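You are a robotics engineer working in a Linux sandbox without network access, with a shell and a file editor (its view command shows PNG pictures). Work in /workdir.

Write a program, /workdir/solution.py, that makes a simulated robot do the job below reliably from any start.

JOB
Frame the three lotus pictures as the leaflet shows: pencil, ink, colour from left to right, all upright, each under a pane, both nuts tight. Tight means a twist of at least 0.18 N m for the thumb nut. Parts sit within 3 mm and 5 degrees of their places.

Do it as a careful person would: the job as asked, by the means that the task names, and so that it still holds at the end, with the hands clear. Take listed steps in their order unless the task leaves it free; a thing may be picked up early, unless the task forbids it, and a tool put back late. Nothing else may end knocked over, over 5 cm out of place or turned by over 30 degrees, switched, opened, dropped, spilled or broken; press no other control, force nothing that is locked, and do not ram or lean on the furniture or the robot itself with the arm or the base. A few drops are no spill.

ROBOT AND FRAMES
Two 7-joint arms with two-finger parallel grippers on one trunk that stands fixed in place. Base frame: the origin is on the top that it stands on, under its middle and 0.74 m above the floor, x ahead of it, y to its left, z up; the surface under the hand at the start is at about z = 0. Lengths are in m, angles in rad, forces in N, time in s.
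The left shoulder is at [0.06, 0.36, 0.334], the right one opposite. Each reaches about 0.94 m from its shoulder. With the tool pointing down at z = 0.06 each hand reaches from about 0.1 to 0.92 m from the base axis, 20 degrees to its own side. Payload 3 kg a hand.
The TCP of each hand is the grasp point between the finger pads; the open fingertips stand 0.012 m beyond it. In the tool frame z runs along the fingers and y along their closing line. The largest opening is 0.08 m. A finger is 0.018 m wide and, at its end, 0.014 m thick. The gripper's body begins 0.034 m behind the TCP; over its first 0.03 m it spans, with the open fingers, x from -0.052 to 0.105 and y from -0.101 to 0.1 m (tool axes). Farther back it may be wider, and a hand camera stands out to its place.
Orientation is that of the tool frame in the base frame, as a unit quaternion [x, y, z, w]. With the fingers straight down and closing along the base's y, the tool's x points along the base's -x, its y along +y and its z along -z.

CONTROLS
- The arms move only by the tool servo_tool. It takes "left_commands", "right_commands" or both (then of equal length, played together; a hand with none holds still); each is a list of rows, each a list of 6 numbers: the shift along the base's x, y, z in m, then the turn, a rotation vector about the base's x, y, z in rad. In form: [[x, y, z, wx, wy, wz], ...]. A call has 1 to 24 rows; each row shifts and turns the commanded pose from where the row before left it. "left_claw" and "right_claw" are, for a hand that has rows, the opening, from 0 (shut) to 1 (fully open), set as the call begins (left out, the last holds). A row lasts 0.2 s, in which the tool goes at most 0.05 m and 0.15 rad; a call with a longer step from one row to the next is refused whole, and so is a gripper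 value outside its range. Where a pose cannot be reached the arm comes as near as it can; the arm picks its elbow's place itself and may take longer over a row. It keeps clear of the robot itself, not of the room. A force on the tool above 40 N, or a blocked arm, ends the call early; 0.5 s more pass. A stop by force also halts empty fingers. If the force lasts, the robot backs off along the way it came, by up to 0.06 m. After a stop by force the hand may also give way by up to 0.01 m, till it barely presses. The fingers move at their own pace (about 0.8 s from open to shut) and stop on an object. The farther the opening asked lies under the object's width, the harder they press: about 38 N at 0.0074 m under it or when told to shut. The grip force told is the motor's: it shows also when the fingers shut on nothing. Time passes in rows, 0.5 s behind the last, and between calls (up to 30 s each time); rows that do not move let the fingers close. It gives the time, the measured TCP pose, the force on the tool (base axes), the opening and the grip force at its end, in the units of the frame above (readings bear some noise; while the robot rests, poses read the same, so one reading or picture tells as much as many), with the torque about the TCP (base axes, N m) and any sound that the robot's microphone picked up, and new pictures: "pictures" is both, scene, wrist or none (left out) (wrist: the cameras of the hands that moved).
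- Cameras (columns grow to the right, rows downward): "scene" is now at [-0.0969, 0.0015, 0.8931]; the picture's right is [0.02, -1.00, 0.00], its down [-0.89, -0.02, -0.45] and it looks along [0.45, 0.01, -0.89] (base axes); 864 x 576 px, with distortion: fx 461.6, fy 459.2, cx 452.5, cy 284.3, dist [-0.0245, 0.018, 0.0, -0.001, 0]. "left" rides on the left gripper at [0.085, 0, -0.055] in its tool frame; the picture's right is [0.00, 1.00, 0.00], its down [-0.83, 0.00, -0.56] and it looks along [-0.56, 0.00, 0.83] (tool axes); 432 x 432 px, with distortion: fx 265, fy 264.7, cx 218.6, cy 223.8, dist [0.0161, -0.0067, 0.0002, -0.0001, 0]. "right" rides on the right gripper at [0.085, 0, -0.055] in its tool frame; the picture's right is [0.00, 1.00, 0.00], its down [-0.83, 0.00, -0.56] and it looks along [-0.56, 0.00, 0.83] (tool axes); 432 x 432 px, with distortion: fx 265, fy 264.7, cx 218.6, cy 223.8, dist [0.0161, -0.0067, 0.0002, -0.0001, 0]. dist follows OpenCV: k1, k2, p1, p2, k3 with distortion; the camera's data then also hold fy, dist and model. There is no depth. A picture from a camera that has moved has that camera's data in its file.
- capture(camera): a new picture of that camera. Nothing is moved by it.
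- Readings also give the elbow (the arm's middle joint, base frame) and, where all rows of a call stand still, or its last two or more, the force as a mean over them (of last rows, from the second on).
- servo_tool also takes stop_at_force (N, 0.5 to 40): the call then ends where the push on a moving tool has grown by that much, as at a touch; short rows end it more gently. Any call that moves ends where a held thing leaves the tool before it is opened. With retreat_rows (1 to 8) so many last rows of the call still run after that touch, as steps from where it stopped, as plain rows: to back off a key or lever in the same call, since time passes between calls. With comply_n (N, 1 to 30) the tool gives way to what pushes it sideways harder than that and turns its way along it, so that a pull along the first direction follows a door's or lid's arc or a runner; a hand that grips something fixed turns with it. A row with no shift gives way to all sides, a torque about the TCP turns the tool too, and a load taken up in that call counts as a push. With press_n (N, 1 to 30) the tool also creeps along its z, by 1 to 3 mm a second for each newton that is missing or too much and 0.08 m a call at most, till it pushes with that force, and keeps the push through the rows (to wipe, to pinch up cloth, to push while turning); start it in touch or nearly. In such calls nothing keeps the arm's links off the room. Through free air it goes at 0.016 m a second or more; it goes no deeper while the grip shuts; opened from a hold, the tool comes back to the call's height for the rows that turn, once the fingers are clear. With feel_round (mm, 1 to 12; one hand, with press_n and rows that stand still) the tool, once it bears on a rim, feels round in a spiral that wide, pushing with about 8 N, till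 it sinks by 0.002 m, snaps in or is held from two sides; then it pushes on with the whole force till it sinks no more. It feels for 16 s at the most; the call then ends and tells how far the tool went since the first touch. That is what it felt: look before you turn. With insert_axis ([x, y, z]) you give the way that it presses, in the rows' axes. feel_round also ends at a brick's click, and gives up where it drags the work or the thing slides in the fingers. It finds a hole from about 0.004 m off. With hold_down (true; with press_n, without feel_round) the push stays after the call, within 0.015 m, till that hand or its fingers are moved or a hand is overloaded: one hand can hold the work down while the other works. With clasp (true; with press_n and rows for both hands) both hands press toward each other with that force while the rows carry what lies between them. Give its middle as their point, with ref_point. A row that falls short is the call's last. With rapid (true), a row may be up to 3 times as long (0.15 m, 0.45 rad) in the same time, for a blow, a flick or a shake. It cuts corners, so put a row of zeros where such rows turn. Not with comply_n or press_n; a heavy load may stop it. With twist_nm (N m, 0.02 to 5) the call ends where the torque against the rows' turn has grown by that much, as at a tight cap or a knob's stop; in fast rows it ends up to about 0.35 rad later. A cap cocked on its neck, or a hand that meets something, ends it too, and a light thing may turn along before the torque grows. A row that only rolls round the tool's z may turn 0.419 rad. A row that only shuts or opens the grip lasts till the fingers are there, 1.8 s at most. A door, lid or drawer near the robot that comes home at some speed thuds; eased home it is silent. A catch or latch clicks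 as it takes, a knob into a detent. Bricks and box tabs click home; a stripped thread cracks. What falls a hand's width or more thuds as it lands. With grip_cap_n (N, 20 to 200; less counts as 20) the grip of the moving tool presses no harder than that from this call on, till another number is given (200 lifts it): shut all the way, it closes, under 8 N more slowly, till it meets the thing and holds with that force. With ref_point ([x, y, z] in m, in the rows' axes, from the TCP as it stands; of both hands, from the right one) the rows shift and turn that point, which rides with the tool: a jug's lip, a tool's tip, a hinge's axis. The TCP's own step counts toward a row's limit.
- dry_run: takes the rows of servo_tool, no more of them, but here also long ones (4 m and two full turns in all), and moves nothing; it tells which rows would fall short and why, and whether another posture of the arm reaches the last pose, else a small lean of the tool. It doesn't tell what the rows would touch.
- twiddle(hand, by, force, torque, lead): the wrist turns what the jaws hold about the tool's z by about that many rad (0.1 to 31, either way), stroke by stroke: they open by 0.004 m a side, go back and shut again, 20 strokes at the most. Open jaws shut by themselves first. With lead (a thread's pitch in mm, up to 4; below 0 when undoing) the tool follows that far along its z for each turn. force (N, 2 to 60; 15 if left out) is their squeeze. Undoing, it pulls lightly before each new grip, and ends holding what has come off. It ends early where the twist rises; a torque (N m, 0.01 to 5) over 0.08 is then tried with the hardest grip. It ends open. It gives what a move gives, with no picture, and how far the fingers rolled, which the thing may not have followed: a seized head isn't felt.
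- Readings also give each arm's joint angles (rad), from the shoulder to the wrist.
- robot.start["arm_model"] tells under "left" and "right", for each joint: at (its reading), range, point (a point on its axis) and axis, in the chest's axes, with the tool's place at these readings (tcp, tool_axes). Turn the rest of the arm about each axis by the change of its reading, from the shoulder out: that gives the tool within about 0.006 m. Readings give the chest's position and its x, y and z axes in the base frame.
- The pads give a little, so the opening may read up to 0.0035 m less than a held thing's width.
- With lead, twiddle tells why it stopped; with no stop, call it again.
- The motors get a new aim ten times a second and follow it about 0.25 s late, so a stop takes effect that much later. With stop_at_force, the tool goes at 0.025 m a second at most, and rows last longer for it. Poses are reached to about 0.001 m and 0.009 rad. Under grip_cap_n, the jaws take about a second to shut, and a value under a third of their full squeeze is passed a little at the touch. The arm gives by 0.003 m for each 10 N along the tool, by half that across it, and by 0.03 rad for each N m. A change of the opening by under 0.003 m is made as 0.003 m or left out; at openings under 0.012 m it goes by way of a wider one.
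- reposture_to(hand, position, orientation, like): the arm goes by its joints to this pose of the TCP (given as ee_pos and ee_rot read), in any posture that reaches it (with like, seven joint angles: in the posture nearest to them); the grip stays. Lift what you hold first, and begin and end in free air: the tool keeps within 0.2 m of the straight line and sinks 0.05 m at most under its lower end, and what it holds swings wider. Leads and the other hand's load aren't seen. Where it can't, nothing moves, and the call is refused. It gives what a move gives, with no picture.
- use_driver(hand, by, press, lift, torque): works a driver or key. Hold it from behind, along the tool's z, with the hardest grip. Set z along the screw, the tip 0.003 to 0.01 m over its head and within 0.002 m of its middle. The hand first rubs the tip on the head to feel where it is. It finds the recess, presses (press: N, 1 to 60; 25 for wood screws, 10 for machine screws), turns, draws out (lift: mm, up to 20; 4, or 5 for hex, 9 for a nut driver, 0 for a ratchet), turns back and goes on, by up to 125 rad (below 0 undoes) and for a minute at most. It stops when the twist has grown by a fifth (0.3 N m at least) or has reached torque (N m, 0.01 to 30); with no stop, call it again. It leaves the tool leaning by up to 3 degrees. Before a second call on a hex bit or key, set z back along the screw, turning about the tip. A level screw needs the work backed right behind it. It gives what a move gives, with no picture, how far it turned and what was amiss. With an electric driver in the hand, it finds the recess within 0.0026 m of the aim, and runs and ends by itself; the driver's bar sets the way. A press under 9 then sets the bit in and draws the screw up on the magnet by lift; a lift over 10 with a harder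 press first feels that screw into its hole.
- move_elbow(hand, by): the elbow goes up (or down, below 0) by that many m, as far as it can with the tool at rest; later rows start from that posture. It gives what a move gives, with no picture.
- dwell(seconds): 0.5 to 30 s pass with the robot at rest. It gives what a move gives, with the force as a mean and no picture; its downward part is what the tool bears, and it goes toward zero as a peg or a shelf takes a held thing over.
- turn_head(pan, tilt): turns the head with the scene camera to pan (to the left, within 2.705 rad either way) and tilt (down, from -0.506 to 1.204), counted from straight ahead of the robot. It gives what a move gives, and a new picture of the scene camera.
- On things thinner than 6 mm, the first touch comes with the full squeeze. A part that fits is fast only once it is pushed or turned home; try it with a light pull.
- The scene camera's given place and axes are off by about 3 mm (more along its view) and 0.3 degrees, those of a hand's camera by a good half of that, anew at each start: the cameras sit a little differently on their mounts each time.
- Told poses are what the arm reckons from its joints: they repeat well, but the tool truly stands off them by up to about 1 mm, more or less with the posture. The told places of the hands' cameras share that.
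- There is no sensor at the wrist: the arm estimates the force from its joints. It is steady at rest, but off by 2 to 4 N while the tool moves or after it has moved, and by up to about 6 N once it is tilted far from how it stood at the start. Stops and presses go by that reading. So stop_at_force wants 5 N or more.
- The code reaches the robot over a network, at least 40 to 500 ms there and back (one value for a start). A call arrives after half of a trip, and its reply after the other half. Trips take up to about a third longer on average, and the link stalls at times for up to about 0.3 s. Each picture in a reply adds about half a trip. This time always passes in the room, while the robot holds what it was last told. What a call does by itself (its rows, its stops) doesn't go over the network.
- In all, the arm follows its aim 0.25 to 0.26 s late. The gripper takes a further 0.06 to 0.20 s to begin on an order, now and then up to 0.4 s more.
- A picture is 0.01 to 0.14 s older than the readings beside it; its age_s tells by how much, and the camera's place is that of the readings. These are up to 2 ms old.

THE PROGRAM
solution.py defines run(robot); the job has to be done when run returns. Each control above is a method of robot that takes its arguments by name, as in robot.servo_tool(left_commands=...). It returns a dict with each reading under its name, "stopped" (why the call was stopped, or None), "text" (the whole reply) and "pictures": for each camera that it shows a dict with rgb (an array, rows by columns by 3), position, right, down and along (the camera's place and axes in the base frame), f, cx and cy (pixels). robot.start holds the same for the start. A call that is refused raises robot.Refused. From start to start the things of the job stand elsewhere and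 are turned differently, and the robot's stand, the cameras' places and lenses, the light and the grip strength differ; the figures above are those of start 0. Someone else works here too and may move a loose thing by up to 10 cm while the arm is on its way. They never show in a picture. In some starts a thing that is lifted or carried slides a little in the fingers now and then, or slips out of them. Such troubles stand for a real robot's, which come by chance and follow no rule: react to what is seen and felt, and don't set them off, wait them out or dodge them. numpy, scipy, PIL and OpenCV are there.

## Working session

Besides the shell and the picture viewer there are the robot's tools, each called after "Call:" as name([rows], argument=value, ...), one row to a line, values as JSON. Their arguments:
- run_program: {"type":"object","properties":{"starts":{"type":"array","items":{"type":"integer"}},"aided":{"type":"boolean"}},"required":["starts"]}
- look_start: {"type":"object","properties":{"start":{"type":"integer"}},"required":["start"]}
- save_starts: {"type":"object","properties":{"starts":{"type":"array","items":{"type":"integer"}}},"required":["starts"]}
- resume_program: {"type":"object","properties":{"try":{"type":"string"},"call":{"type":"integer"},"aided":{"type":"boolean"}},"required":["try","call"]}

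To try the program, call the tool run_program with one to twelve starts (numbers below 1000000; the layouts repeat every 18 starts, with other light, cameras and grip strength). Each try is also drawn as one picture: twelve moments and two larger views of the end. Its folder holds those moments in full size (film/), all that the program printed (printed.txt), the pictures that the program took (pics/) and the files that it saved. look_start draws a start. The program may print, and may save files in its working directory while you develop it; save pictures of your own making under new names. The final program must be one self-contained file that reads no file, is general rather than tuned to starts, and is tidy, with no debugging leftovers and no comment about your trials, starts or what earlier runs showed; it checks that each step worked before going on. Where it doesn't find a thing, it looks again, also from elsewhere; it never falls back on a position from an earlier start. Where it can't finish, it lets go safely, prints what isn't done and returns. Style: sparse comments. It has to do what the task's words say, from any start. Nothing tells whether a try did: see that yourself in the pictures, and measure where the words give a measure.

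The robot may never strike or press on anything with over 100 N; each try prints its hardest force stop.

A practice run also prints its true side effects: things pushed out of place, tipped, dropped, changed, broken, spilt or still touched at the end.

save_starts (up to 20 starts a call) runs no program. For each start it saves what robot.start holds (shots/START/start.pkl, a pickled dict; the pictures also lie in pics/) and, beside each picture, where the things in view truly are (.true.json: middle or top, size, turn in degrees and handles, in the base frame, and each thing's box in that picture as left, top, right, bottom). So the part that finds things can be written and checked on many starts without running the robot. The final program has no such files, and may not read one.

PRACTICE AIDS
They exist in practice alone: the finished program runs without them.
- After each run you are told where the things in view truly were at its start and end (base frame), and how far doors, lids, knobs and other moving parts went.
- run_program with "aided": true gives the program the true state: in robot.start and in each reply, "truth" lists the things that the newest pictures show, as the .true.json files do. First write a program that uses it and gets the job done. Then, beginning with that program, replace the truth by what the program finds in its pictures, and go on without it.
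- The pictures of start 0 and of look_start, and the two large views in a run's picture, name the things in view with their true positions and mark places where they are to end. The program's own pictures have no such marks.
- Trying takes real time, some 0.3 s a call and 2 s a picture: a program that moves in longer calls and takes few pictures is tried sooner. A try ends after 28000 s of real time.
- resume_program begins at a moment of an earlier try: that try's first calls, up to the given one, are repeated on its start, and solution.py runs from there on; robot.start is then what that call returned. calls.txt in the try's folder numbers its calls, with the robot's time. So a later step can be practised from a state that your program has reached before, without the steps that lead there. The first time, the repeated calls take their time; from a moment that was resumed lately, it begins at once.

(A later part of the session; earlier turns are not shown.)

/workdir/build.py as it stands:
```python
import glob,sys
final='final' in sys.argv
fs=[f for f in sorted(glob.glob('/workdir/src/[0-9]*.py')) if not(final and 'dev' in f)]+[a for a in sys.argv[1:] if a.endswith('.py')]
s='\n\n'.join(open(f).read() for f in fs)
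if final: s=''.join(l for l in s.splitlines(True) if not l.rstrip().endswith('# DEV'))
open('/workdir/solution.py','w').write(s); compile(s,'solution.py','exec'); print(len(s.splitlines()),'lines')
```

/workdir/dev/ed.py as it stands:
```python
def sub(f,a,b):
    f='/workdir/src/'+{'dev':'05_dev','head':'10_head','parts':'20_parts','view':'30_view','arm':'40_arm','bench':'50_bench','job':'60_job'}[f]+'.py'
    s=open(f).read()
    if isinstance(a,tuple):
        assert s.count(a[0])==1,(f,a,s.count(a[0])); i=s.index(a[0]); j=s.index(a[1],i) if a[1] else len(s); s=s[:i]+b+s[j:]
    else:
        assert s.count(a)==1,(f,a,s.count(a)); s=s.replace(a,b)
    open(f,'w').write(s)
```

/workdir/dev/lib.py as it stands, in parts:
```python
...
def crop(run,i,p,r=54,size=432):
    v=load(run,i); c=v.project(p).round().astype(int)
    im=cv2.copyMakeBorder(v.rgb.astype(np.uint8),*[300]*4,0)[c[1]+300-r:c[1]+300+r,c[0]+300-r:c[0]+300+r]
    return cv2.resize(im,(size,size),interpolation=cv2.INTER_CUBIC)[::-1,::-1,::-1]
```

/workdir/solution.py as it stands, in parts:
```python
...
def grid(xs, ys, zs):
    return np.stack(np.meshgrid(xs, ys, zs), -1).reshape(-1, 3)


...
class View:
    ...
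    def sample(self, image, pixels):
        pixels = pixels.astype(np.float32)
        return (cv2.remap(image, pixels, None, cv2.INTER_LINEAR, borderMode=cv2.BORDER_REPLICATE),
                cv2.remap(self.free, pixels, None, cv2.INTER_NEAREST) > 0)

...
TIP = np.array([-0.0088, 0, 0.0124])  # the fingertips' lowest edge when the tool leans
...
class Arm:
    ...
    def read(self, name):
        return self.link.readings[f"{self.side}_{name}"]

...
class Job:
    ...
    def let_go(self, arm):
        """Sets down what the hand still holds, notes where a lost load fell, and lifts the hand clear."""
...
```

```bash
cd /workdir && awk 'length>120{print FILENAME": "FNR": "length}' src/[1-9]*.py; python -m pyflakes solution.py 2>&1 | head; python - <<'E'
import ast,re,collections
s=open('solution.py').read(); t=ast.parse(s)
names=collections.Counter(re.findall(r'[A-Za-z_][A-Za-z_0-9]*',s))
defs=set()
for n in ast.walk(t):
    if isinstance(n,(ast.FunctionDef,ast.ClassDef)): defs.add(n.name)
    elif isinstance(n,ast.Name) and isinstance(n.ctx,ast.Store): defs.add(n.id)
    elif isinstance(n,ast.Attribute) and isinstance(n.ctx,ast.Store): defs.add(n.attr)
    elif isinstance(n,ast.alias): defs.add((n.asname or n.name).split('.')[0])
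    elif isinstance(n,ast.arg): defs.add(n.arg)
print([d for d in defs if names[d]<2])
# unused locals
for f in ast.walk(t):
    if isinstance(f,ast.FunctionDef):
        st={n.id for n in ast.walk(f) if isinstance(n,ast.Name) and isinstance(n.ctx,ast.Store)}|{a.arg for a in f.args.args}
        ld={n.id for n in ast.walk(f) if isinstance(n,ast.Name) and isinstance(n.ctx,ast.Load)}
        u=st-ld-{'_','self'}
        if u: print(f.name,u)
E
cat src/05_dev.py; cat dev/x_quiet.py; grep -n "DEV" src/[1-9]*.py | cut -c1-200
```

```text
src/30_view.py: 193: 147
src/40_arm.py: 27: 122
src/50_bench.py: 97: 121
src/50_bench.py: 143: 129
src/50_bench.py: 174: 138
src/50_bench.py: 190: 146
src/60_job.py: 80: 135
src/60_job.py: 96: 138
src/60_job.py: 187: 129
src/60_job.py: 208: 125
python3.13: No module named pyflakes
['__call__']
import pickle, time
import numpy as np
np.set_printoptions(precision=2, suppress=True, linewidth=200)
class DEV:
    calls = 0; views = 0; truth = {}; out = None; t = 0
    @classmethod
    def log(c, *a):
        if c.out is None: c.out = open('log.txt', 'w')
        print('[%d v%d %.0fs]' % (c.calls, c.views, c.t), *a, file=c.out, flush=True)
    @classmethod
    def note(c, control, args, r):
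        c.calls += 1; c.t = r.get('time_s', c.t)
        extra = [l for l in r['text'].split('\n') if not l.startswith(('left_', 'right_', 'time', 'chest', 'head', 'left joints', 'right joints'))]
        if control == 'servo_tool' and not r.get('stopped') and len(' '.join(e for e in extra if 'so far' not in e)) > 30 and 'press_n' not in args:
            h = 'left' if 'left_commands' in args else 'right'
            c.log('    TEXT', extra, r[h + '_ee_pos'], r[h + '_joint angles'])
        if r.get('stopped') or control not in ('servo_tool', 'capture') or 'press_n' in args:
            h = args.get('hand') or ('left' if 'left_commands' in args else 'right')
            c.log('   ', control, h, np.array(r[h + '_ee_pos']) * 1e3, 'F', r[h + '_ft_force'], np.round(r[h + ('_joint angles' if control == 'reposture_to' else '_ft_torque')], 2), 'w', r[h + '_width'], (r.get('stopped') or '')[:150])
            if extra and (control != 'servo_tool' or 'press_n' in args): c.log('     ', extra)
        for h in ('left', 'right'):
            if h + '_elbow' in r and abs(r[h + '_elbow'][1]) > 0.45: c.log('ELBOW', h, r[h + '_elbow'], r[h + '_joint angles'])
    @classmethod
    def keep(c, v):
        c.views += 1
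        pickle.dump(dict(lens={k: x for k, x in v.lens.items() if k != 'rgb'}, png=cv2.imencode('.png', v.lens['rgb'])[1], T=v.T, free=np.packbits(v.free), tool=getattr(v, 'tool', None)), open('v%03d.pkl' % c.views, 'wb'))
    rng = np.random.default_rng(); DROP = {}; SPOIL = {}; left = None; drops = 0; MOST = 6
    @classmethod
    def picture(c, im): cv2.imwrite('d%03d.png' % c.views, np.clip(im, 0, 255).astype(np.uint8)[::-1, ::-1])
    @classmethod
    def spoil(c, goal, kind, attempt):
        if attempt or kind.name not in c.SPOIL: return goal
        a = c.rng.uniform(0, 6.3); d = c.SPOIL[kind.name] * np.array([np.cos(a), np.sin(a)])
        c.log('  SPOIL', d * 1e3); return flat(*d) @ goal
    measure = staticmethod(lambda p: abs(p[:, 1])); OFF = 0.035
    ZONE = {}; job = None; zone = None; ROWS = (4, 34)
    @classmethod
    def lifted(c, arm):
        c.arm = arm; c.left = c.zone = None; k = arm.load.kind.name; key = (k, len(c.job.steps_left()))
        if c.drops >= c.MOST or c.seen[key] >= c.EACH: return
        if k in c.ZONE and not c.job.bench.back.covers(arm.load.T, c.OFF): c.zone = c.rng.uniform(*c.ZONE[k]); c.seen[key] += 1
        elif c.rng.random() < c.DROP.get(k, 0): c.left = int(c.rng.integers(*c.ROWS)); c.seen[key] += 1
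    import collections; seen = collections.Counter(); EACH = 1
    @classmethod
    def robot(c, robot):
        plain = robot.servo_tool
        def servo_tool(**a):
            if c.left is None and c.zone is None or not c.arm.load or c.arm.side + '_commands' not in a: return plain(**a)
            h = c.arm.side; rows = a[h + '_commands']
            if c.zone is not None:
                p = (c.arm.tool @ c.arm.hold)[:3, 3] + np.cumsum([[0] * 6] + rows, 0)[:, :3]
                y = c.measure(apply(inv(c.job.bench.frame.T), p)); i = int(np.argmax(y < c.zone))
                if i == 0: return plain(**a)
                rows = rows[:i - 1] + [(np.array(rows[i - 1]) * (y[i - 1] - c.zone) / (y[i - 1] - y[i])).tolist()]
            elif len(rows) < c.left or 'stop_at_force' in a:
                c.left -= len(rows); c.left = None if 'stop_at_force' in a else c.left
                return plain(**a)
            else: rows = rows[:c.left]
            plain(**dict(a, **{h + '_commands': rows})); c.left = c.zone = None; c.drops += 1
            plain(**{h + '_commands': [[0] * 6], h + '_claw': (c.arm.grip.width + 0.012) / 0.08})
            r = plain(**{h + '_commands': [[0] * 6]}); c.calls += 3
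            c.log('DROPPED', c.arm.load.kind.name, apply(inv(c.job.bench.back.T), r[h + '_ee_pos']) * 1e3)
            r = plain(**{h + '_commands': a[h + '_commands'][len(rows):len(rows) + 2] or [[0] * 6]})
            return dict(r, stopped='dev drop')
        robot.servo_tool = servo_tool
def run(robot):
    import contextlib, io, traceback
    DEV.robot(robot); out = io.StringIO()
    try:
        with contextlib.redirect_stdout(out): Job(robot).run()
    except Exception: print(traceback.format_exc()[-500:])
    print(out.getvalue().splitlines()[-1:])
src/30_view.py:193:        DEV.log("   best", kind.name, best and six(best.T) * 1e3, best and round(best.support, 2)) if not best or best.support < 0.85 else 0  # DEV
src/30_view.py:242:        self.debug = hue, ink, lines[50:, 33:].mean(), lines[:21, :14].mean()  # DEV
src/40_arm.py:46:        DEV.note(control, arguments, reply)  # DEV
src/40_arm.py:175:            DEV.log("   hop", between(self.tool, goal) * 1e3, "%.2f" % (miss * 1e3))  # DEV
src/40_arm.py:194:        DEV.keep(view)  # DEV
src/50_bench.py:93:        DEV.keep(view)  # DEV
src/50_bench.py:97:                DEV.log("  scene", kind.name, "%.2f (%d %d %d)" % (score, *T[:2, 3] * 1e3, np.degrees(yaw_of(T))))  # DEV
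src/50_bench.py:128:            DEV.log("  align", len(alike), "%.1f %.1f %.1f" % (shift * 1e3, dy.mean() * 1e3, -slope * 1e3))  # DEV
src/50_bench.py:143:                DEV.log("  found", name or kind.name, "%.2f (%d %d %d)" % (score, *T[:2, 3] * 1e3, np.degrees(yaw_of(T))))  # DEV
src/50_bench.py:174:        DEV.log("  sight", arm.side, part.kind.name, six(fit.T) * 1e3, "moved", between(part.T, fit.T) * 1e3, "%.2f" % fit.support)  # DEV
src/50_bench.py:190:                DEV.log("  sight", arm.side, part.kind.name, six(fit.T) * 1e3, "moved", between(part.T, fit.T) * 1e3, "%.2f" % fit.support)  # DEV
src/50_bench.py:221:        DEV.log("  tint %.3f" % tint, six(place) * 1e3)  # DEV
src/50_bench.py:222:        DEV.picture(share * 100 + 80)  # DEV
src/50_bench.py:232:        DEV.log("  spotted", six(inv(self.back.T) @ pane.T) * 1e3)  # DEV
src/50_bench.py:237:            DEV.log("  refined", six(inv(self.back.T) @ pane.T) * 1e3)  # DEV
src/50_bench.py:276:        DEV.log("calibrate", arm.side, best.x * 1e3, "res %.2f" % (best.fun.std() / 0.3))  # DEV
src/60_job.py:58:        DEV.job = self  # DEV
src/60_job.py:80:        DEV.log("  tight", part.kind.name, *[(round(o[0], 4), o[3].kind.name) for o in sorted(options, key=lambda o: o[0])[:1]])  # DEV
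src/60_job.py:96:        DEV.log("  at grip", between(goal, arm.tool)[:3] * 1e3, six(grip.hand @ DOWN)[[0, 1, 2, 4, 5]] * 1e3, grip.opening, beyond)  # DEV
src/60_job.py:105:        DEV.log("  shut %.0f" % (width * 1e4), arm.read("grip_force"))  # DEV
src/60_job.py:109:        DEV.lifted(arm)  # DEV
src/60_job.py:128:        DEV.log("  hold", six(inv(view.tool @ arm.hold) @ fit.T) * 1e3, "%.2f" % fit.support, len(fit.marks[0]))  # DEV
src/60_job.py:155:        DEV.log("ASIDE", part.kind.name)  # DEV
src/60_job.py:187:            DEV.log("  frame again", between(frame.T @ seat, fit.T @ seat) * 1e3, "%.2f" % fit.support, len(fit.marks[0]))  # DEV
src/60_job.py:193:            DEV.log("  seated", kind.name, between(goal, arm.tool) * 1e3)  # DEV
src/60_job.py:208:        DEV.log("  off", part.kind.name, abs(off[:, :2]).max() * 1e3, off[:, 2] * 1e3) if abs(off).max() < 0.02 else 0  # DEV
src/60_job.py:226:        DEV.log("BRING", part.kind.name, part.name, arm and arm.side)  # DEV
src/60_job.py:272:        DEV.log("  proud", np.array(heights) * 1e3)  # DEV
src/60_job.py:282:        DEV.log("COAX", arm.side)  # DEV
src/60_job.py:298:        DEV.log("LEVER", arm.side, six(spot)[:3] * 1e3)  # DEV
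src/60_job.py:321:                DEV.log("LAID", name, sheet.kind.name)  # DEV
src/60_job.py:402:            DEV.log("TURN", "rim" if nut.kind is NUT_ON_RIM else "head")  # DEV
src/60_job.py:414:        DEV.log("TIGHT" if bench.nuts else "STARTED", y)  # DEV
src/60_job.py:429:        DEV.log("UNDO")  # DEV
src/60_job.py:459:            DEV.log("  fell", six(arm.load.T) * 1e3)  # DEV
src/60_job.py:477:                DEV.log("SETBACK", setback)  # DEV
src/60_job.py:489:    DEV.robot(robot)  # DEV
```

```bash
cd /workdir/dev && python - <<'E'
from ed import sub
sub('arm', """    fingers = [(x, s * (opening / 2 + y), z) for y, z in profile for s in (1, -1) for x in np.linspace(-1, 1, 5) * TIP[0]]
""", """    across = np.linspace(-1, 1, 5) * TIP[0]
    fingers = [(x, s * (opening / 2 + y), z) for y, z in profile for s in (1, -1) for x in across]
""")
sub('view', """        grid = (at[:, None, None] + np.linspace(-0.85, 0.85, 9)[:, None, None] * along[:, None, None]
                + offsets[:, None] * normal[:, None, None])
""", """        probes = (at[:, None, None] + np.linspace(-0.85, 0.85, 9)[:, None, None] * along[:, None, None]
                  + offsets[:, None] * normal[:, None, None])
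""")
sub('view', "self.sample(image, grid.reshape(len(at), -1, 2))", "self.sample(image, probes.reshape(len(at), -1, 2))")
sub('job', """                for arm in self.arms:
                    self.let_go(arm)
""", """                for arm in self.arms:
                    with suppress(Setback):
                        self.let_go(arm)
""")
E
cd /workdir && python build.py final && awk 'length>120' solution.py; grep -n -i "DEV\b\|debug\|pickle\|open(\|truth" solution.py; cp solution.py dev/final_a.py
```

```text
1445 lines
```

Call:
run_program(starts=[89,90,91,92,93,94,95,96,97,98,99,100])

```text
start 89: the program ran to its end; ended at 1423 s after 739 calls; force stops 0; side effects: none; picture: runs/057_start89/film.png
truly, at the start (base frame, m): frame back middle [0.245, 0.026, 0.029], turned -91.0 degrees; pencil picture middle [0.377, 0.24, 0.017], turned -91.0 degrees; acrylic pane middle [0.373, -0.19, 0.017], turned -91.0 degrees; ink picture middle [0.248, 0.346, 0.017], turned -91.0 degrees; acrylic pane middle [0.242, -0.294, 0.017], turned -91.0 degrees; colour picture middle [0.247, 0.241, 0.017], turned -91.0 degrees; acrylic pane middle [0.243, -0.189, 0.017], turned -91.0 degrees; frame front middle [0.41, 0.025, 0.02], turned -91.0 degrees; thumb nut middle [0.316, 0.411, 0.015], turned -121.0 degrees; thumb nut middle [0.332, -0.281, 0.015], turned -134.0 degrees; framing leaflet middle [0.63, 0.049, 0.133], turned -89.0 degrees; framing board middle [0.33, 0.026, 0.008], turned -91.0 degrees
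truly, at the end (base frame, m): frame back middle [0.215, 0.013, 0.029], turned -104.0 degrees; pencil picture middle [0.234, 0.09, 0.022], turned -104.0 degrees; acrylic pane middle [0.233, 0.091, 0.026], turned -103.0 degrees; ink picture middle [0.215, 0.013, 0.022], turned -104.0 degrees; acrylic pane middle [0.196, -0.064, 0.026], turned -104.0 degrees; colour picture middle [0.196, -0.064, 0.022], turned -104.0 degrees; acrylic pane middle [0.215, 0.013, 0.026], turned -104.0 degrees; frame front middle [0.215, 0.013, 0.032], turned -104.0 degrees; thumb nut middle [0.246, 0.141, 0.044], turned -149.0 degrees; thumb nut middle [0.183, -0.115, 0.044], turned -157.0 degrees
Setback: the pane slipped out of the fingers
Setback: the grip missed the pane
Setback: the pane sits badly in the hand
Setback: the frame is not where it was
Setback: the nut slipped out of the fingers
The pictures are framed.

start 90: the program ran to its end; ended at 1409 s after 710 calls; force stops 0; side effects: none; picture: runs/057_start90/film.png
truly, at the start (base frame, m): frame back middle [0.27, 0.03, 0.029], turned -90.0 degrees; pencil picture middle [0.4, 0.245, 0.017], turned -90.0 degrees; acrylic pane middle [0.4, -0.184, 0.017], turned -91.0 degrees; ink picture middle [0.27, 0.35, 0.017], turned -90.0 degrees; acrylic pane middle [0.27, -0.29, 0.017], turned -90.0 degrees; colour picture middle [0.27, 0.245, 0.017], turned -90.0 degrees; acrylic pane middle [0.27, -0.185, 0.017], turned -90.0 degrees; frame front middle [0.434, -0.087, 0.022], turned -97.0 degrees; thumb nut middle [0.373, 0.429, 0.015], turned 157.0 degrees; thumb nut middle [0.321, -0.359, 0.015], turned 127.0 degrees; framing leaflet middle [0.625, 0.03, 0.133], turned -90.0 degrees;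 framing board middle [0.355, 0.03, 0.008], turned -90.0 degrees
truly, at the end (base frame, m): frame back middle [0.237, 0.016, 0.029], turned -104.0 degrees; pencil picture middle [0.256, 0.093, 0.022], turned -104.0 degrees; acrylic pane middle [0.256, 0.093, 0.026], turned -104.0 degrees; ink picture middle [0.237, 0.015, 0.022], turned -104.0 degrees; acrylic pane middle [0.217, -0.062, 0.026], turned -104.0 degrees; colour picture middle [0.218, -0.062, 0.022], turned -104.0 degrees; acrylic pane middle [0.237, 0.016, 0.026], turned -104.0 degrees; frame front middle [0.237, 0.016, 0.032], turned -104.0 degrees; thumb nut middle [0.268, 0.144, 0.044], turned 130.0 degrees; thumb nut middle [0.205, -0.112, 0.044], turned 97.0 degrees
Setback: the frame is not where it was
Setback: the front does not go in
Setback: the nut slipped out of the fingers
The pictures are framed.

start 91: the program ran to its end; ended at 1068 s after 490 calls; force stops 0; side effects: none; picture: runs/057_start91/film.png
truly, at the start (base frame, m): frame back middle [0.27, 0.03, 0.029], turned -90.0 degrees; pencil picture middle [0.4, 0.245, 0.017], turned -90.0 degrees; acrylic pane middle [0.4, -0.185, 0.017], turned -90.0 degrees; ink picture middle [0.27, 0.35, 0.017], turned -90.0 degrees; acrylic pane middle [0.27, -0.29, 0.017], turned -90.0 degrees; colour picture middle [0.27, 0.245, 0.017], turned -90.0 degrees; acrylic pane middle [0.27, -0.185, 0.017], turned -90.0 degrees; frame front middle [0.432, 0.059, 0.02], turned 85.0 degrees; thumb nut middle [0.352, 0.381, 0.015], turned -78.0 degrees; thumb nut middle [0.437, -0.251, 0.015], turned -25.0 degrees; framing leaflet middle [0.625, 0.03, 0.133], turned -90.0 degrees; framing board middle [0.355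, 0.03, 0.008], turned -90.0 degrees
truly, at the end (base frame, m): frame back middle [0.267, 0.023, 0.029], turned -89.0 degrees; pencil picture middle [0.266, 0.104, 0.022], turned -89.0 degrees; acrylic pane middle [0.266, 0.104, 0.026], turned -90.0 degrees; ink picture middle [0.267, 0.024, 0.022], turned -89.0 degrees; acrylic pane middle [0.267, -0.057, 0.026], turned -89.0 degrees; colour picture middle [0.268, -0.056, 0.022], turned -89.0 degrees; acrylic pane middle [0.266, 0.024, 0.026], turned -89.0 degrees; frame front middle [0.267, 0.024, 0.032], turned 90.0 degrees; thumb nut middle [0.265, 0.155, 0.044], turned -92.0 degrees; thumb nut middle [0.268, -0.109, 0.044], turned -39.0 degrees
The pictures are framed.

start 92: the program ran to its end; ended at 1150 s after 455 calls; force stops 0; side effects: none; picture: runs/057_start92/film.png
truly, at the start (base frame, m): frame back middle [0.258, 0.035, 0.029], turned -91.0 degrees; pencil picture middle [0.392, 0.247, 0.017], turned -91.0 degrees; acrylic pane middle [0.384, -0.183, 0.017], turned -91.0 degrees; ink picture middle [0.264, 0.355, 0.017], turned -91.0 degrees; acrylic pane middle [0.252, -0.285, 0.017], turned -91.0 degrees; colour picture middle [0.262, 0.25, 0.017], turned -91.0 degrees; acrylic pane middle [0.254, -0.18, 0.017], turned -91.0 degrees; frame front middle [0.423, 0.031, 0.02], turned -91.0 degrees; thumb nut middle [0.348, 0.38, 0.015], turned 79.0 degrees; thumb nut middle [0.37, -0.327, 0.015], turned 20.0 degrees; framing leaflet middle [0.623, -0.037, 0.133], turned -90.0 degrees; framing board middle [0.343, 0.033, 0.008], turned -91.0 degrees
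truly, at the end (base frame, m): frame back middle [0.26, 0.031, 0.029], turned -92.0 degrees; pencil picture middle [0.263, 0.112, 0.022], turned -92.0 degrees; acrylic pane middle [0.262, 0.111, 0.026], turned -92.0 degrees; ink picture middle [0.26, 0.032, 0.022], turned -92.0 degrees; acrylic pane middle [0.257, -0.048, 0.026], turned -92.0 degrees; colour picture middle [0.258, -0.048, 0.022], turned -92.0 degrees; acrylic pane middle [0.26, 0.032, 0.026], turned -92.0 degrees; frame front middle [0.259, 0.031, 0.032], turned -92.0 degrees; thumb nut middle [0.263, 0.163, 0.044], turned 67.0 degrees; thumb nut middle [0.256, -0.101, 0.044], turned 4.0 degrees
The pictures are framed.

start 93: the program ran to its end; ended at 1117 s after 540 calls; force stops 0; side effects: none; picture: runs/057_start93/film.png
truly, at the start (base frame, m): frame back middle [0.228, 0.048, 0.029], turned 100.0 degrees; pencil picture middle [0.385, 0.245, 0.017], turned -93.0 degrees; acrylic pane middle [0.363, -0.184, 0.017], turned -93.0 degrees; ink picture middle [0.261, 0.357, 0.017], turned -93.0 degrees; acrylic pane middle [0.228, -0.282, 0.017], turned -93.0 degrees; colour picture middle [0.255, 0.252, 0.017], turned -93.0 degrees; acrylic pane middle [0.234, -0.177, 0.017], turned -93.0 degrees; frame front middle [0.409, 0.029, 0.02], turned -93.0 degrees; thumb nut middle [0.411, 0.312, 0.015], turned 83.0 degrees; thumb nut middle [0.389, -0.244, 0.015], turned -9.0 degrees; framing leaflet middle [0.635, 0.019, 0.133], turned -90.0 degrees; framing board middle [0.329, 0.033, 0.008], turned -93.0 degrees
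truly, at the end (base frame, m): frame back middle [0.246, 0.041, 0.029], turned 86.0 degrees; pencil picture middle [0.251, 0.122, 0.022], turned -94.0 degrees; acrylic pane middle [0.251, 0.122, 0.026], turned -94.0 degrees; ink picture middle [0.247, 0.041, 0.022], turned -94.0 degrees; acrylic pane middle [0.241, -0.038, 0.026], turned -94.0 degrees; colour picture middle [0.242, -0.038, 0.022], turned -94.0 degrees; acrylic pane middle [0.246, 0.041, 0.026], turned -94.0 degrees; frame front middle [0.246, 0.042, 0.032], turned -94.0 degrees; thumb nut middle [0.255, 0.173, 0.044], turned 63.0 degrees; thumb nut middle [0.237, -0.09, 0.044], turned -26.0 degrees
Setback: the picture slipped out of the fingers
Setback: the pane slipped out of the fingers
Setback: the pane slipped out of the fingers
Setback: the pane slipped out of the fingers
The pictures are framed.

start 94: the program ran to its end; ended at 1080 s after 526 calls; force stops 0; side effects: none; picture: runs/057_start94/film.png
truly, at the start (base frame, m): frame back middle [0.207, 0.066, 0.029], turned 118.0 degrees; pencil picture middle [0.382, 0.287, 0.017], turned -90.0 degrees; acrylic pane middle [0.38, -0.143, 0.017], turned -90.0 degrees; ink picture middle [0.253, 0.393, 0.017], turned -90.0 degrees; acrylic pane middle [0.249, -0.247, 0.017], turned -90.0 degrees; colour picture middle [0.252, 0.288, 0.017], turned -90.0 degrees; acrylic pane middle [0.25, -0.142, 0.017], turned -90.0 degrees; frame front middle [0.416, 0.072, 0.02], turned -90.0 degrees; thumb nut middle [0.36, 0.425, 0.015], turned 107.0 degrees; thumb nut middle [0.404, -0.202, 0.015], turned 153.0 degrees; framing leaflet middle [0.623, 0.098, 0.133], turned -90.0 degrees; framing board middle [0.336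, 0.072, 0.008], turned -90.0 degrees
truly, at the end (base frame, m): frame back middle [0.252, 0.07, 0.029], turned 90.0 degrees; pencil picture middle [0.253, 0.15, 0.022], turned -90.0 degrees; acrylic pane middle [0.253, 0.151, 0.026], turned -90.0 degrees; ink picture middle [0.252, 0.07, 0.022], turned -90.0 degrees; acrylic pane middle [0.252, -0.009, 0.026], turned -90.0 degrees; colour picture middle [0.252, -0.009, 0.022], turned -90.0 degrees; acrylic pane middle [0.253, 0.07, 0.026], turned -90.0 degrees; frame front middle [0.252, 0.069, 0.032], turned -90.0 degrees; thumb nut middle [0.253, 0.202, 0.044], turned 95.0 degrees; thumb nut middle [0.251, -0.062, 0.044], turned 140.0 degrees; framing leaflet middle [0.623, 0.098, 0.133], turned -90.0 degrees
Setback: the picture slipped out of the fingers
Setback: the picture slipped out of the fingers
The pictures are framed.

start 95: the program ran to its end; ended at 1004 s after 462 calls; force stops 0; side effects: none; picture: runs/057_start95/film.png
truly, at the start (base frame, m): frame back middle [0.187, 0.049, 0.029], turned -72.0 degrees; pencil picture middle [0.392, 0.245, 0.017], turned -92.0 degrees; acrylic pane middle [0.378, -0.185, 0.017], turned -92.0 degrees; ink picture middle [0.265, 0.354, 0.017], turned -92.0 degrees; acrylic pane middle [0.244, -0.286, 0.017], turned -92.0 degrees; colour picture middle [0.262, 0.249, 0.017], turned -92.0 degrees; acrylic pane middle [0.248, -0.181, 0.017], turned -92.0 degrees; frame front middle [0.42, 0.029, 0.02], turned -92.0 degrees; thumb nut middle [0.324, 0.426, 0.015], turned 93.0 degrees; thumb nut middle [0.392, -0.253, 0.015], turned -30.0 degrees; framing leaflet middle [0.625, 0.03, 0.133], turned -90.0 degrees; framing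 board middle [0.34, 0.031, 0.008], turned -92.0 degrees
truly, at the end (base frame, m): frame back middle [0.256, 0.032, 0.029], turned -93.0 degrees; pencil picture middle [0.261, 0.112, 0.022], turned -93.0 degrees; acrylic pane middle [0.261, 0.112, 0.026], turned -93.0 degrees; ink picture middle [0.256, 0.032, 0.022], turned -93.0 degrees; acrylic pane middle [0.251, -0.048, 0.026], turned -93.0 degrees; colour picture middle [0.252, -0.048, 0.022], turned -93.0 degrees; acrylic pane middle [0.256, 0.032, 0.026], turned -93.0 degrees; frame front middle [0.255, 0.032, 0.032], turned -93.0 degrees; thumb nut middle [0.264, 0.163, 0.044], turned 89.0 degrees; thumb nut middle [0.249, -0.1, 0.044], turned -39.0 degrees
The pictures are framed.

start 96: the program ran to its end; ended at 1133 s after 456 calls; force stops 0; side effects: none; picture: runs/057_start96/film.png
truly, at the start (base frame, m): frame back middle [0.27, -0.07, 0.029], turned -90.0 degrees; pencil picture middle [0.4, 0.145, 0.017], turned -90.0 degrees; acrylic pane middle [0.4, -0.285, 0.017], turned -90.0 degrees; ink picture middle [0.27, 0.25, 0.017], turned -90.0 degrees; acrylic pane middle [0.27, -0.39, 0.017], turned -90.0 degrees; colour picture middle [0.27, 0.145, 0.017], turned -90.0 degrees; acrylic pane middle [0.27, -0.285, 0.017], turned -90.0 degrees; frame front middle [0.435, -0.07, 0.02], turned -90.0 degrees; thumb nut middle [0.313, 0.337, 0.011], turned 26.0 degrees; thumb nut middle [0.408, -0.36, 0.015], turned 71.0 degrees; framing leaflet middle [0.625, -0.07, 0.133], turned -90.0 degrees; framing board middle [0.355, -0.07, 0.008], turned -90.0 degrees
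truly, at the end (base frame, m): frame back middle [0.276, -0.061, 0.029], turned -91.0 degrees; pencil picture middle [0.277, 0.019, 0.022], turned -91.0 degrees; acrylic pane middle [0.277, 0.019, 0.026], turned -91.0 degrees; ink picture middle [0.276, -0.061, 0.022], turned -91.0 degrees; acrylic pane middle [0.275, -0.14, 0.026], turned -91.0 degrees; colour picture middle [0.275, -0.141, 0.022], turned -91.0 degrees; acrylic pane middle [0.276, -0.06, 0.026], turned -91.0 degrees; frame front middle [0.276, -0.06, 0.032], turned -91.0 degrees; thumb nut middle [0.278, 0.071, 0.044], turned 8.0 degrees; thumb nut middle [0.274, -0.193, 0.044], turned 47.0 degrees
The pictures are framed.

start 97: the program ran to its end; ended at 1096 s after 499 calls; force stops 0; side effects: none; picture: runs/057_start97/film.png
truly, at the start (base frame, m): frame back middle [0.212, 0.092, 0.029], turned 128.0 degrees; pencil picture middle [0.4, 0.295, 0.017], turned -90.0 degrees; acrylic pane middle [0.4, -0.135, 0.017], turned -90.0 degrees; ink picture middle [0.27, 0.4, 0.017], turned -90.0 degrees; acrylic pane middle [0.27, -0.24, 0.017], turned -90.0 degrees; colour picture middle [0.27, 0.295, 0.017], turned -90.0 degrees; acrylic pane middle [0.27, -0.135, 0.017], turned -90.0 degrees; frame front middle [0.435, 0.08, 0.02], turned -90.0 degrees; thumb nut middle [0.373, 0.389, 0.015], turned -2.0 degrees; thumb nut middle [0.376, -0.203, 0.015], turned -38.0 degrees; framing leaflet middle [0.625, 0.08, 0.133], turned -90.0 degrees; framing board middle [0.355, 0.08, 0.008], turned -90.0 degrees
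truly, at the end (base frame, m): frame back middle [0.271, 0.077, 0.029], turned 90.0 degrees; pencil picture middle [0.272, 0.157, 0.022], turned -91.0 degrees; acrylic pane middle [0.271, 0.157, 0.026], turned -90.0 degrees; ink picture middle [0.271, 0.077, 0.022], turned -90.0 degrees; acrylic pane middle [0.271, -0.003, 0.026], turned -90.0 degrees; colour picture middle [0.271, -0.003, 0.022], turned -90.0 degrees; acrylic pane middle [0.271, 0.076, 0.026], turned -90.0 degrees; frame front middle [0.271, 0.077, 0.032], turned -91.0 degrees; thumb nut middle [0.271, 0.209, 0.044], turned -17.0 degrees; thumb nut middle [0.27, -0.055, 0.044], turned -54.0 degrees
The pictures are framed.

start 98: the program ran to its end; ended at 1075 s after 526 calls; force stops 0; side effects: none; picture: runs/057_start98/film.png
truly, at the start (base frame, m): frame back middle [0.182, 0.037, 0.029], turned -96.0 degrees; pencil picture middle [0.384, 0.252, 0.017], turned -92.0 degrees; acrylic pane middle [0.371, -0.178, 0.017], turned -92.0 degrees; ink picture middle [0.258, 0.361, 0.017], turned -92.0 degrees; acrylic pane middle [0.238, -0.279, 0.017], turned -92.0 degrees; colour picture middle [0.254, 0.256, 0.017], turned -92.0 degrees; acrylic pane middle [0.241, -0.174, 0.017], turned -92.0 degrees; frame front middle [0.413, 0.036, 0.02], turned -92.0 degrees; thumb nut middle [0.425, 0.42, 0.015], turned 117.0 degrees; thumb nut middle [0.404, -0.29, 0.015], turned -105.0 degrees; framing leaflet middle [0.631, 0.011, 0.133], turned -90.0 degrees; framing board middle [0.333, 0.038, 0.008], turned -92.0 degrees
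truly, at the end (base frame, m): frame back middle [0.247, 0.039, 0.029], turned -92.0 degrees; pencil picture middle [0.249, 0.119, 0.022], turned -92.0 degrees; acrylic pane middle [0.249, 0.119, 0.026], turned -92.0 degrees; ink picture middle [0.248, 0.04, 0.022], turned -92.0 degrees; acrylic pane middle [0.246, -0.042, 0.026], turned -92.0 degrees; colour picture middle [0.246, -0.041, 0.022], turned -92.0 degrees; acrylic pane middle [0.248, 0.039, 0.026], turned -92.0 degrees; frame front middle [0.247, 0.04, 0.032], turned -91.0 degrees; thumb nut middle [0.251, 0.171, 0.044], turned 110.0 degrees; thumb nut middle [0.244, -0.093, 0.044], turned -125.0 degrees
Setback: the back slipped out of the fingers
Setback: the pane slipped out of the fingers
The pictures are framed.

start 99: the program ran to its end; ended at 1098 s after 534 calls; force stops 0; side effects: none; picture: runs/057_start99/film.png
truly, at the start (base frame, m): frame back middle [0.181, -0.095, 0.029], turned -82.0 degrees; pencil picture middle [0.366, 0.136, 0.017], turned -87.0 degrees; acrylic pane middle [0.389, -0.294, 0.017], turned -87.0 degrees; ink picture middle [0.23, 0.234, 0.017], turned -87.0 degrees; acrylic pane middle [0.264, -0.405, 0.017], turned -87.0 degrees; colour picture middle [0.236, 0.129, 0.017], turned -87.0 degrees; acrylic pane middle [0.259, -0.301, 0.017], turned -87.0 degrees; frame front middle [0.412, -0.077, 0.02], turned -87.0 degrees; thumb nut middle [0.309, 0.343, 0.007], turned -60.0 degrees; thumb nut middle [0.343, -0.46, 0.015], turned 65.0 degrees; framing leaflet middle [0.633, -0.048, 0.133], turned -90.0 degrees; framing board middle [0.332, -0.081, 0.008], turned -87.0 degrees
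truly, at the end (base frame, m): frame back middle [0.249, -0.078, 0.029], turned -89.0 degrees; pencil picture middle [0.248, 0.002, 0.022], turned -89.0 degrees; acrylic pane middle [0.247, 0.002, 0.026], turned -89.0 degrees; ink picture middle [0.249, -0.079, 0.022], turned -89.0 degrees; acrylic pane middle [0.251, -0.158, 0.026], turned -89.0 degrees; colour picture middle [0.251, -0.158, 0.022], turned -89.0 degrees; acrylic pane middle [0.249, -0.078, 0.025], turned -89.0 degrees; frame front middle [0.249, -0.078, 0.032], turned -89.0 degrees; thumb nut middle [0.246, 0.054, 0.044], turned -79.0 degrees; thumb nut middle [0.252, -0.21, 0.044], turned 45.0 degrees
Setback: the picture slipped out of the fingers
Setback: the pane is not where it was
Setback: the pane slipped out of the fingers
The pictures are framed.

start 100: the program ran to its end; ended at 1116 s after 493 calls; force stops 0; side effects: none; picture: runs/057_start100/film.png
truly, at the start (base frame, m): frame back middle [0.207, 0.062, 0.029], turned 83.0 degrees; pencil picture middle [0.393, 0.295, 0.017], turned -90.0 degrees; acrylic pane middle [0.395, -0.135, 0.017], turned -90.0 degrees; ink picture middle [0.263, 0.4, 0.017], turned -90.0 degrees; acrylic pane middle [0.265, -0.24, 0.017], turned -90.0 degrees; colour picture middle [0.263, 0.295, 0.017], turned -90.0 degrees; acrylic pane middle [0.265, -0.135, 0.017], turned -90.0 degrees; frame front middle [0.429, 0.08, 0.02], turned -90.0 degrees; thumb nut middle [0.428, 0.442, 0.015], turned 81.0 degrees; thumb nut middle [0.395, -0.287, 0.015], turned -40.0 degrees; framing leaflet middle [0.626, 0.081, 0.133], turned -91.0 degrees; framing board middle [0.349, 0.08, 0.008], turned -90.0 degrees
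truly, at the end (base frame, m): frame back middle [0.264, 0.076, 0.029], turned 89.0 degrees; pencil picture middle [0.266, 0.156, 0.022], turned -91.0 degrees; acrylic pane middle [0.265, 0.156, 0.026], turned -91.0 degrees; ink picture middle [0.264, 0.076, 0.022], turned -91.0 degrees; acrylic pane middle [0.263, -0.004, 0.026], turned -91.0 degrees; colour picture middle [0.263, -0.005, 0.022], turned -91.0 degrees; acrylic pane middle [0.264, 0.076, 0.026], turned -91.0 degrees; frame front middle [0.264, 0.075, 0.032], turned -91.0 degrees; thumb nut middle [0.266, 0.208, 0.044], turned 69.0 degrees; thumb nut middle [0.262, -0.056, 0.044], turned -59.0 degrees
Setback: the grip missed the nut
The pictures are framed.
```

View /workdir/runs/057_start93/film.png

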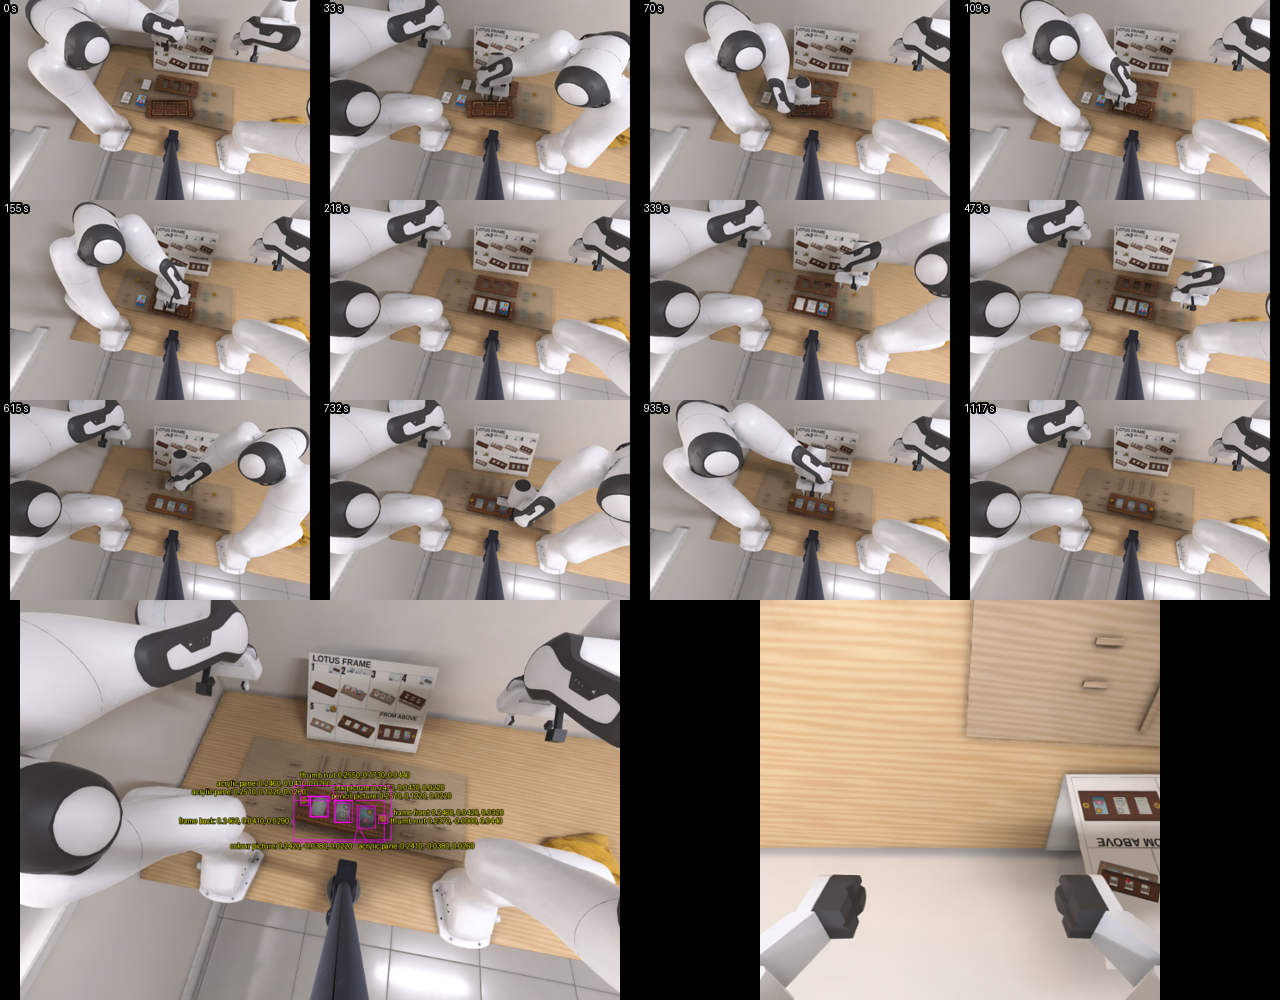

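```bash
cd /workdir/runs && ls 057_start90 057_start90/film && ls 057_start90/pics | wc -l && head -c 1200 057_start90/calls.txt; for s in 89 90 91 92 93 94 95 96 97 98 99 100; do echo "== $s"; grep -i twiddle 057_start$s/calls.txt | cut -c1-260; done | head -70
```

```text
057_start90:
calls.txt
film
film.png
pics
printed.txt
solution.py

057_start90/film:
00_0s.png
01_46s.png
02_88s.png
03_142s.png
04_218s.png
05_338s.png
06_465s.png
07_624s.png
08_775s.png
09_991s.png
10_1198s.png
11_1409s.png
174
1 0.8 s servo_tool
2 1.6 s servo_tool
3 2.5 s servo_tool
4 3.9 s reposture_to
5 5.3 s servo_tool
6 6.2 s servo_tool
7 8.2 s reposture_to
8 9.6 s servo_tool
9 9.7 s capture
10 13.1 s servo_tool
11 16.0 s reposture_to
12 17.5 s servo_tool
13 17.6 s capture
14 18.5 s servo_tool
15 21.0 s reposture_to
16 22.4 s servo_tool
17 22.5 s capture
18 25.4 s servo_tool
19 25.6 s capture
20 29.1 s servo_tool
21 29.2 s capture
22 32.5 s servo_tool
23 32.7 s capture
24 35.0 s servo_tool
25 35.1 s capture
26 36.1 s servo_tool
27 38.7 s reposture_to
28 40.1 s servo_tool
29 40.9 s servo_tool
30 42.8 s reposture_to
31 44.3 s servo_tool
32 44.4 s capture
33 45.5 s servo_tool
34 47.5 s reposture_to
35 48.9 s servo_tool
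36 49.1 s capture
37 52.0 s servo_tool
38 52.1 s capture
39 55.4 s servo_tool
40 55.6 s capture
41 58.9 s servo_tool
42 59.0 s capture
43 61.4 s servo_tool
44 61.5 s capture
45 62.5 s servo_tool
46 64.9 s reposture_to
47 66.4 s servo_tool
48 67.2 s servo_tool
49 69.8 s reposture_to
50 71.2 s servo_tool
51 71.3 s capture
52 73.1 s servo_tool
53 73.2 s capture
54 75.1 s servo_tool
55 79.5 s servo_tool
56 80.6 s servo_tool
57 81.8 s servo_tool
58 84.3 s servo_tool
59 88.4 s servo_tool
60 89.== 89
625 994.0 s twiddle
691 1152.7 s twiddle
693 1217.1 s twiddle
695 1242.2 s twiddle
722 1346.3 s twiddle
724 1404.1 s twiddle
== 90
579 941.1 s twiddle
662 1133.4 s twiddle
664 1197.8 s twiddle
666 1222.9 s twiddle
693 1330.1 s twiddle
695 1388.9 s twiddle
== 91
397 643.4 s twiddle
439 774.5 s twiddle
441 837.3 s twiddle
443 874.1 s twiddle
473 980.5 s twiddle
475 1047.6 s twiddle
== 92
359 698.7 s twiddle
404 846.0 s twiddle
406 911.2 s twiddle
408 949.3 s twiddle
438 1065.8 s twiddle
440 1126.3 s twiddle
== 93
447 694.0 s twiddle
489 823.1 s twiddle
491 887.0 s twiddle
493 924.1 s twiddle
523 1030.2 s twiddle
525 1098.0 s twiddle
== 94
425 659.7 s twiddle
475 798.1 s twiddle
477 860.0 s twiddle
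479 896.4 s twiddle
509 1002.2 s twiddle
511 1059.1 s twiddle
== 95
365 587.0 s twiddle
411 718.9 s twiddle
413 782.5 s twiddle
415 820.2 s twiddle
445 927.2 s twiddle
447 985.8 s twiddle
== 96
354 684.4 s twiddle
414 866.5 s twiddle
416 931.3 s twiddle
418 958.0 s twiddle
442 1063.0 s twiddle
444 1113.7 s twiddle
== 97
408 655.9 s twiddle
448 782.5 s twiddle
450 844.9 s twiddle
452 890.8 s twiddle
482 998.6 s twiddle
484 1076.4 s twiddle
== 98
427 659.1 s twiddle
475 793.3 s twiddle
477 855.5 s twiddle
479 892.0 s twiddle
509 998.0 s twiddle
511 1055.5 s twiddle
```

```bash
cd /workdir/runs && ls 057_start90/pics | grep png | tr '\n' ' '; echo; ls 057_start89/pics | grep png | tr '\n' ' '; echo; grep -c capture 057_start90/calls.txt; python - <<'E'
from PIL import Image, ImageDraw
import glob
for s in (89,90):
    fs=sorted(glob.glob(f'057_start{s}/pics/*.png'))
    caps=[l.split() for l in open(f'057_start{s}/calls.txt') if 'capture' in l]
    print(s,len(fs),len(caps))
    sel=fs[38:74]
    im=Image.new('RGB',(216*6,216*6))
    for i,f in enumerate(sel):
        p=Image.open(f).convert('RGB')
        if p.width>500: p=p.crop((230,150,660,580))
        p=p.resize((216,216)); ImageDraw.Draw(p).text((2,2),f.split('/')[-1],fill=(255,0,0))
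        im.paste(p,(216*(i%6),216*(i//6)))
    im.save(f'/tmp/m{s}.png')
E
```

```text
000_left.png 000_right.png 000_scene.png 010_scene.png 015_right.png 020_right.png 022_right.png 025_right.png 027_right.png 030_right.png 038_left.png 043_left.png 046_left.png 048_left.png 051_left.png 053_left.png 062_right.png 064_right.png 079_right.png 087_left.png 090_left.png 100_left.png 116_left.png 132_left.png 134_left.png 143_left.png 157_left.png 171_left.png 186_left.png 188_left.png 197_left.png 212_left.png 230_right.png 234_right.png 238_right.png 241_right.png 248_right.png 274_right.png 279_right.png 281_right.png 288_right.png 314_right.png 318_right.png 321_right.png 328_right.png 359_left.png 361_left.png 367_left.png 387_left.png 400_scene.png 404_left.png 408_left.png 412_left.png 457_left.png 463_left.png 485_left.png 504_left.png 516_left.png 538_left.png 549_left.png 575_left.png 579_left.png 583_left.png 586_left.png 599_left.png 604_right.png 611_right.png 628_right.png 630_right.png 643_left.png 650_right.png 654_right.png 656_right.png 669_right.png 674_right.png 676_right.png 688_right.png 693_left.png 699_left.png 714_left.png 716_left.png 730_left.png 737_right.png 744_left.png 749_right.png 765_left.png 769_left.png 
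000_left.png 000_right.png 000_scene.png 010_scene.png 015_right.png 020_right.png 022_right.png 025_right.png 027_right.png 030_right.png 038_left.png 043_left.png 045_left.png 048_left.png 050_left.png 053_left.png 057_left.png 060_left.png 070_left.png 087_left.png 103_left.png 106_left.png 115_left.png 131_left.png 146_left.png 148_left.png 158_left.png 178_left.png 196_right.png 200_right.png 202_right.png 210_right.png 263_left.png 283_right.png 287_right.png 302_scene.png 306_left.png 313_right.png 365_left.png 384_right.png 389_right.png 391_right.png 399_right.png 413_right.png 417_right.png 419_right.png 428_right.png 455_right.png 459_right.png 461_right.png 468_right.png 501_left.png 503_left.png 509_left.png 526_left.png 539_scene.png 543_left.png 547_left.png 551_left.png 595_left.png 601_left.png 626_left.png 630_left.png 634_left.png 636_left.png 649_left.png 655_right.png 661_right.png 675_right.png 677_right.png 690_left.png 697_right.png 701_right.png 703_right.png 716_right.png 722_left.png 728_left.png 743_left.png 745_left.png 759_left.png 766_right.png 773_left.png 778_right.png 793_left.png 797_left.png 
84
89 85 82
90 87 84
```

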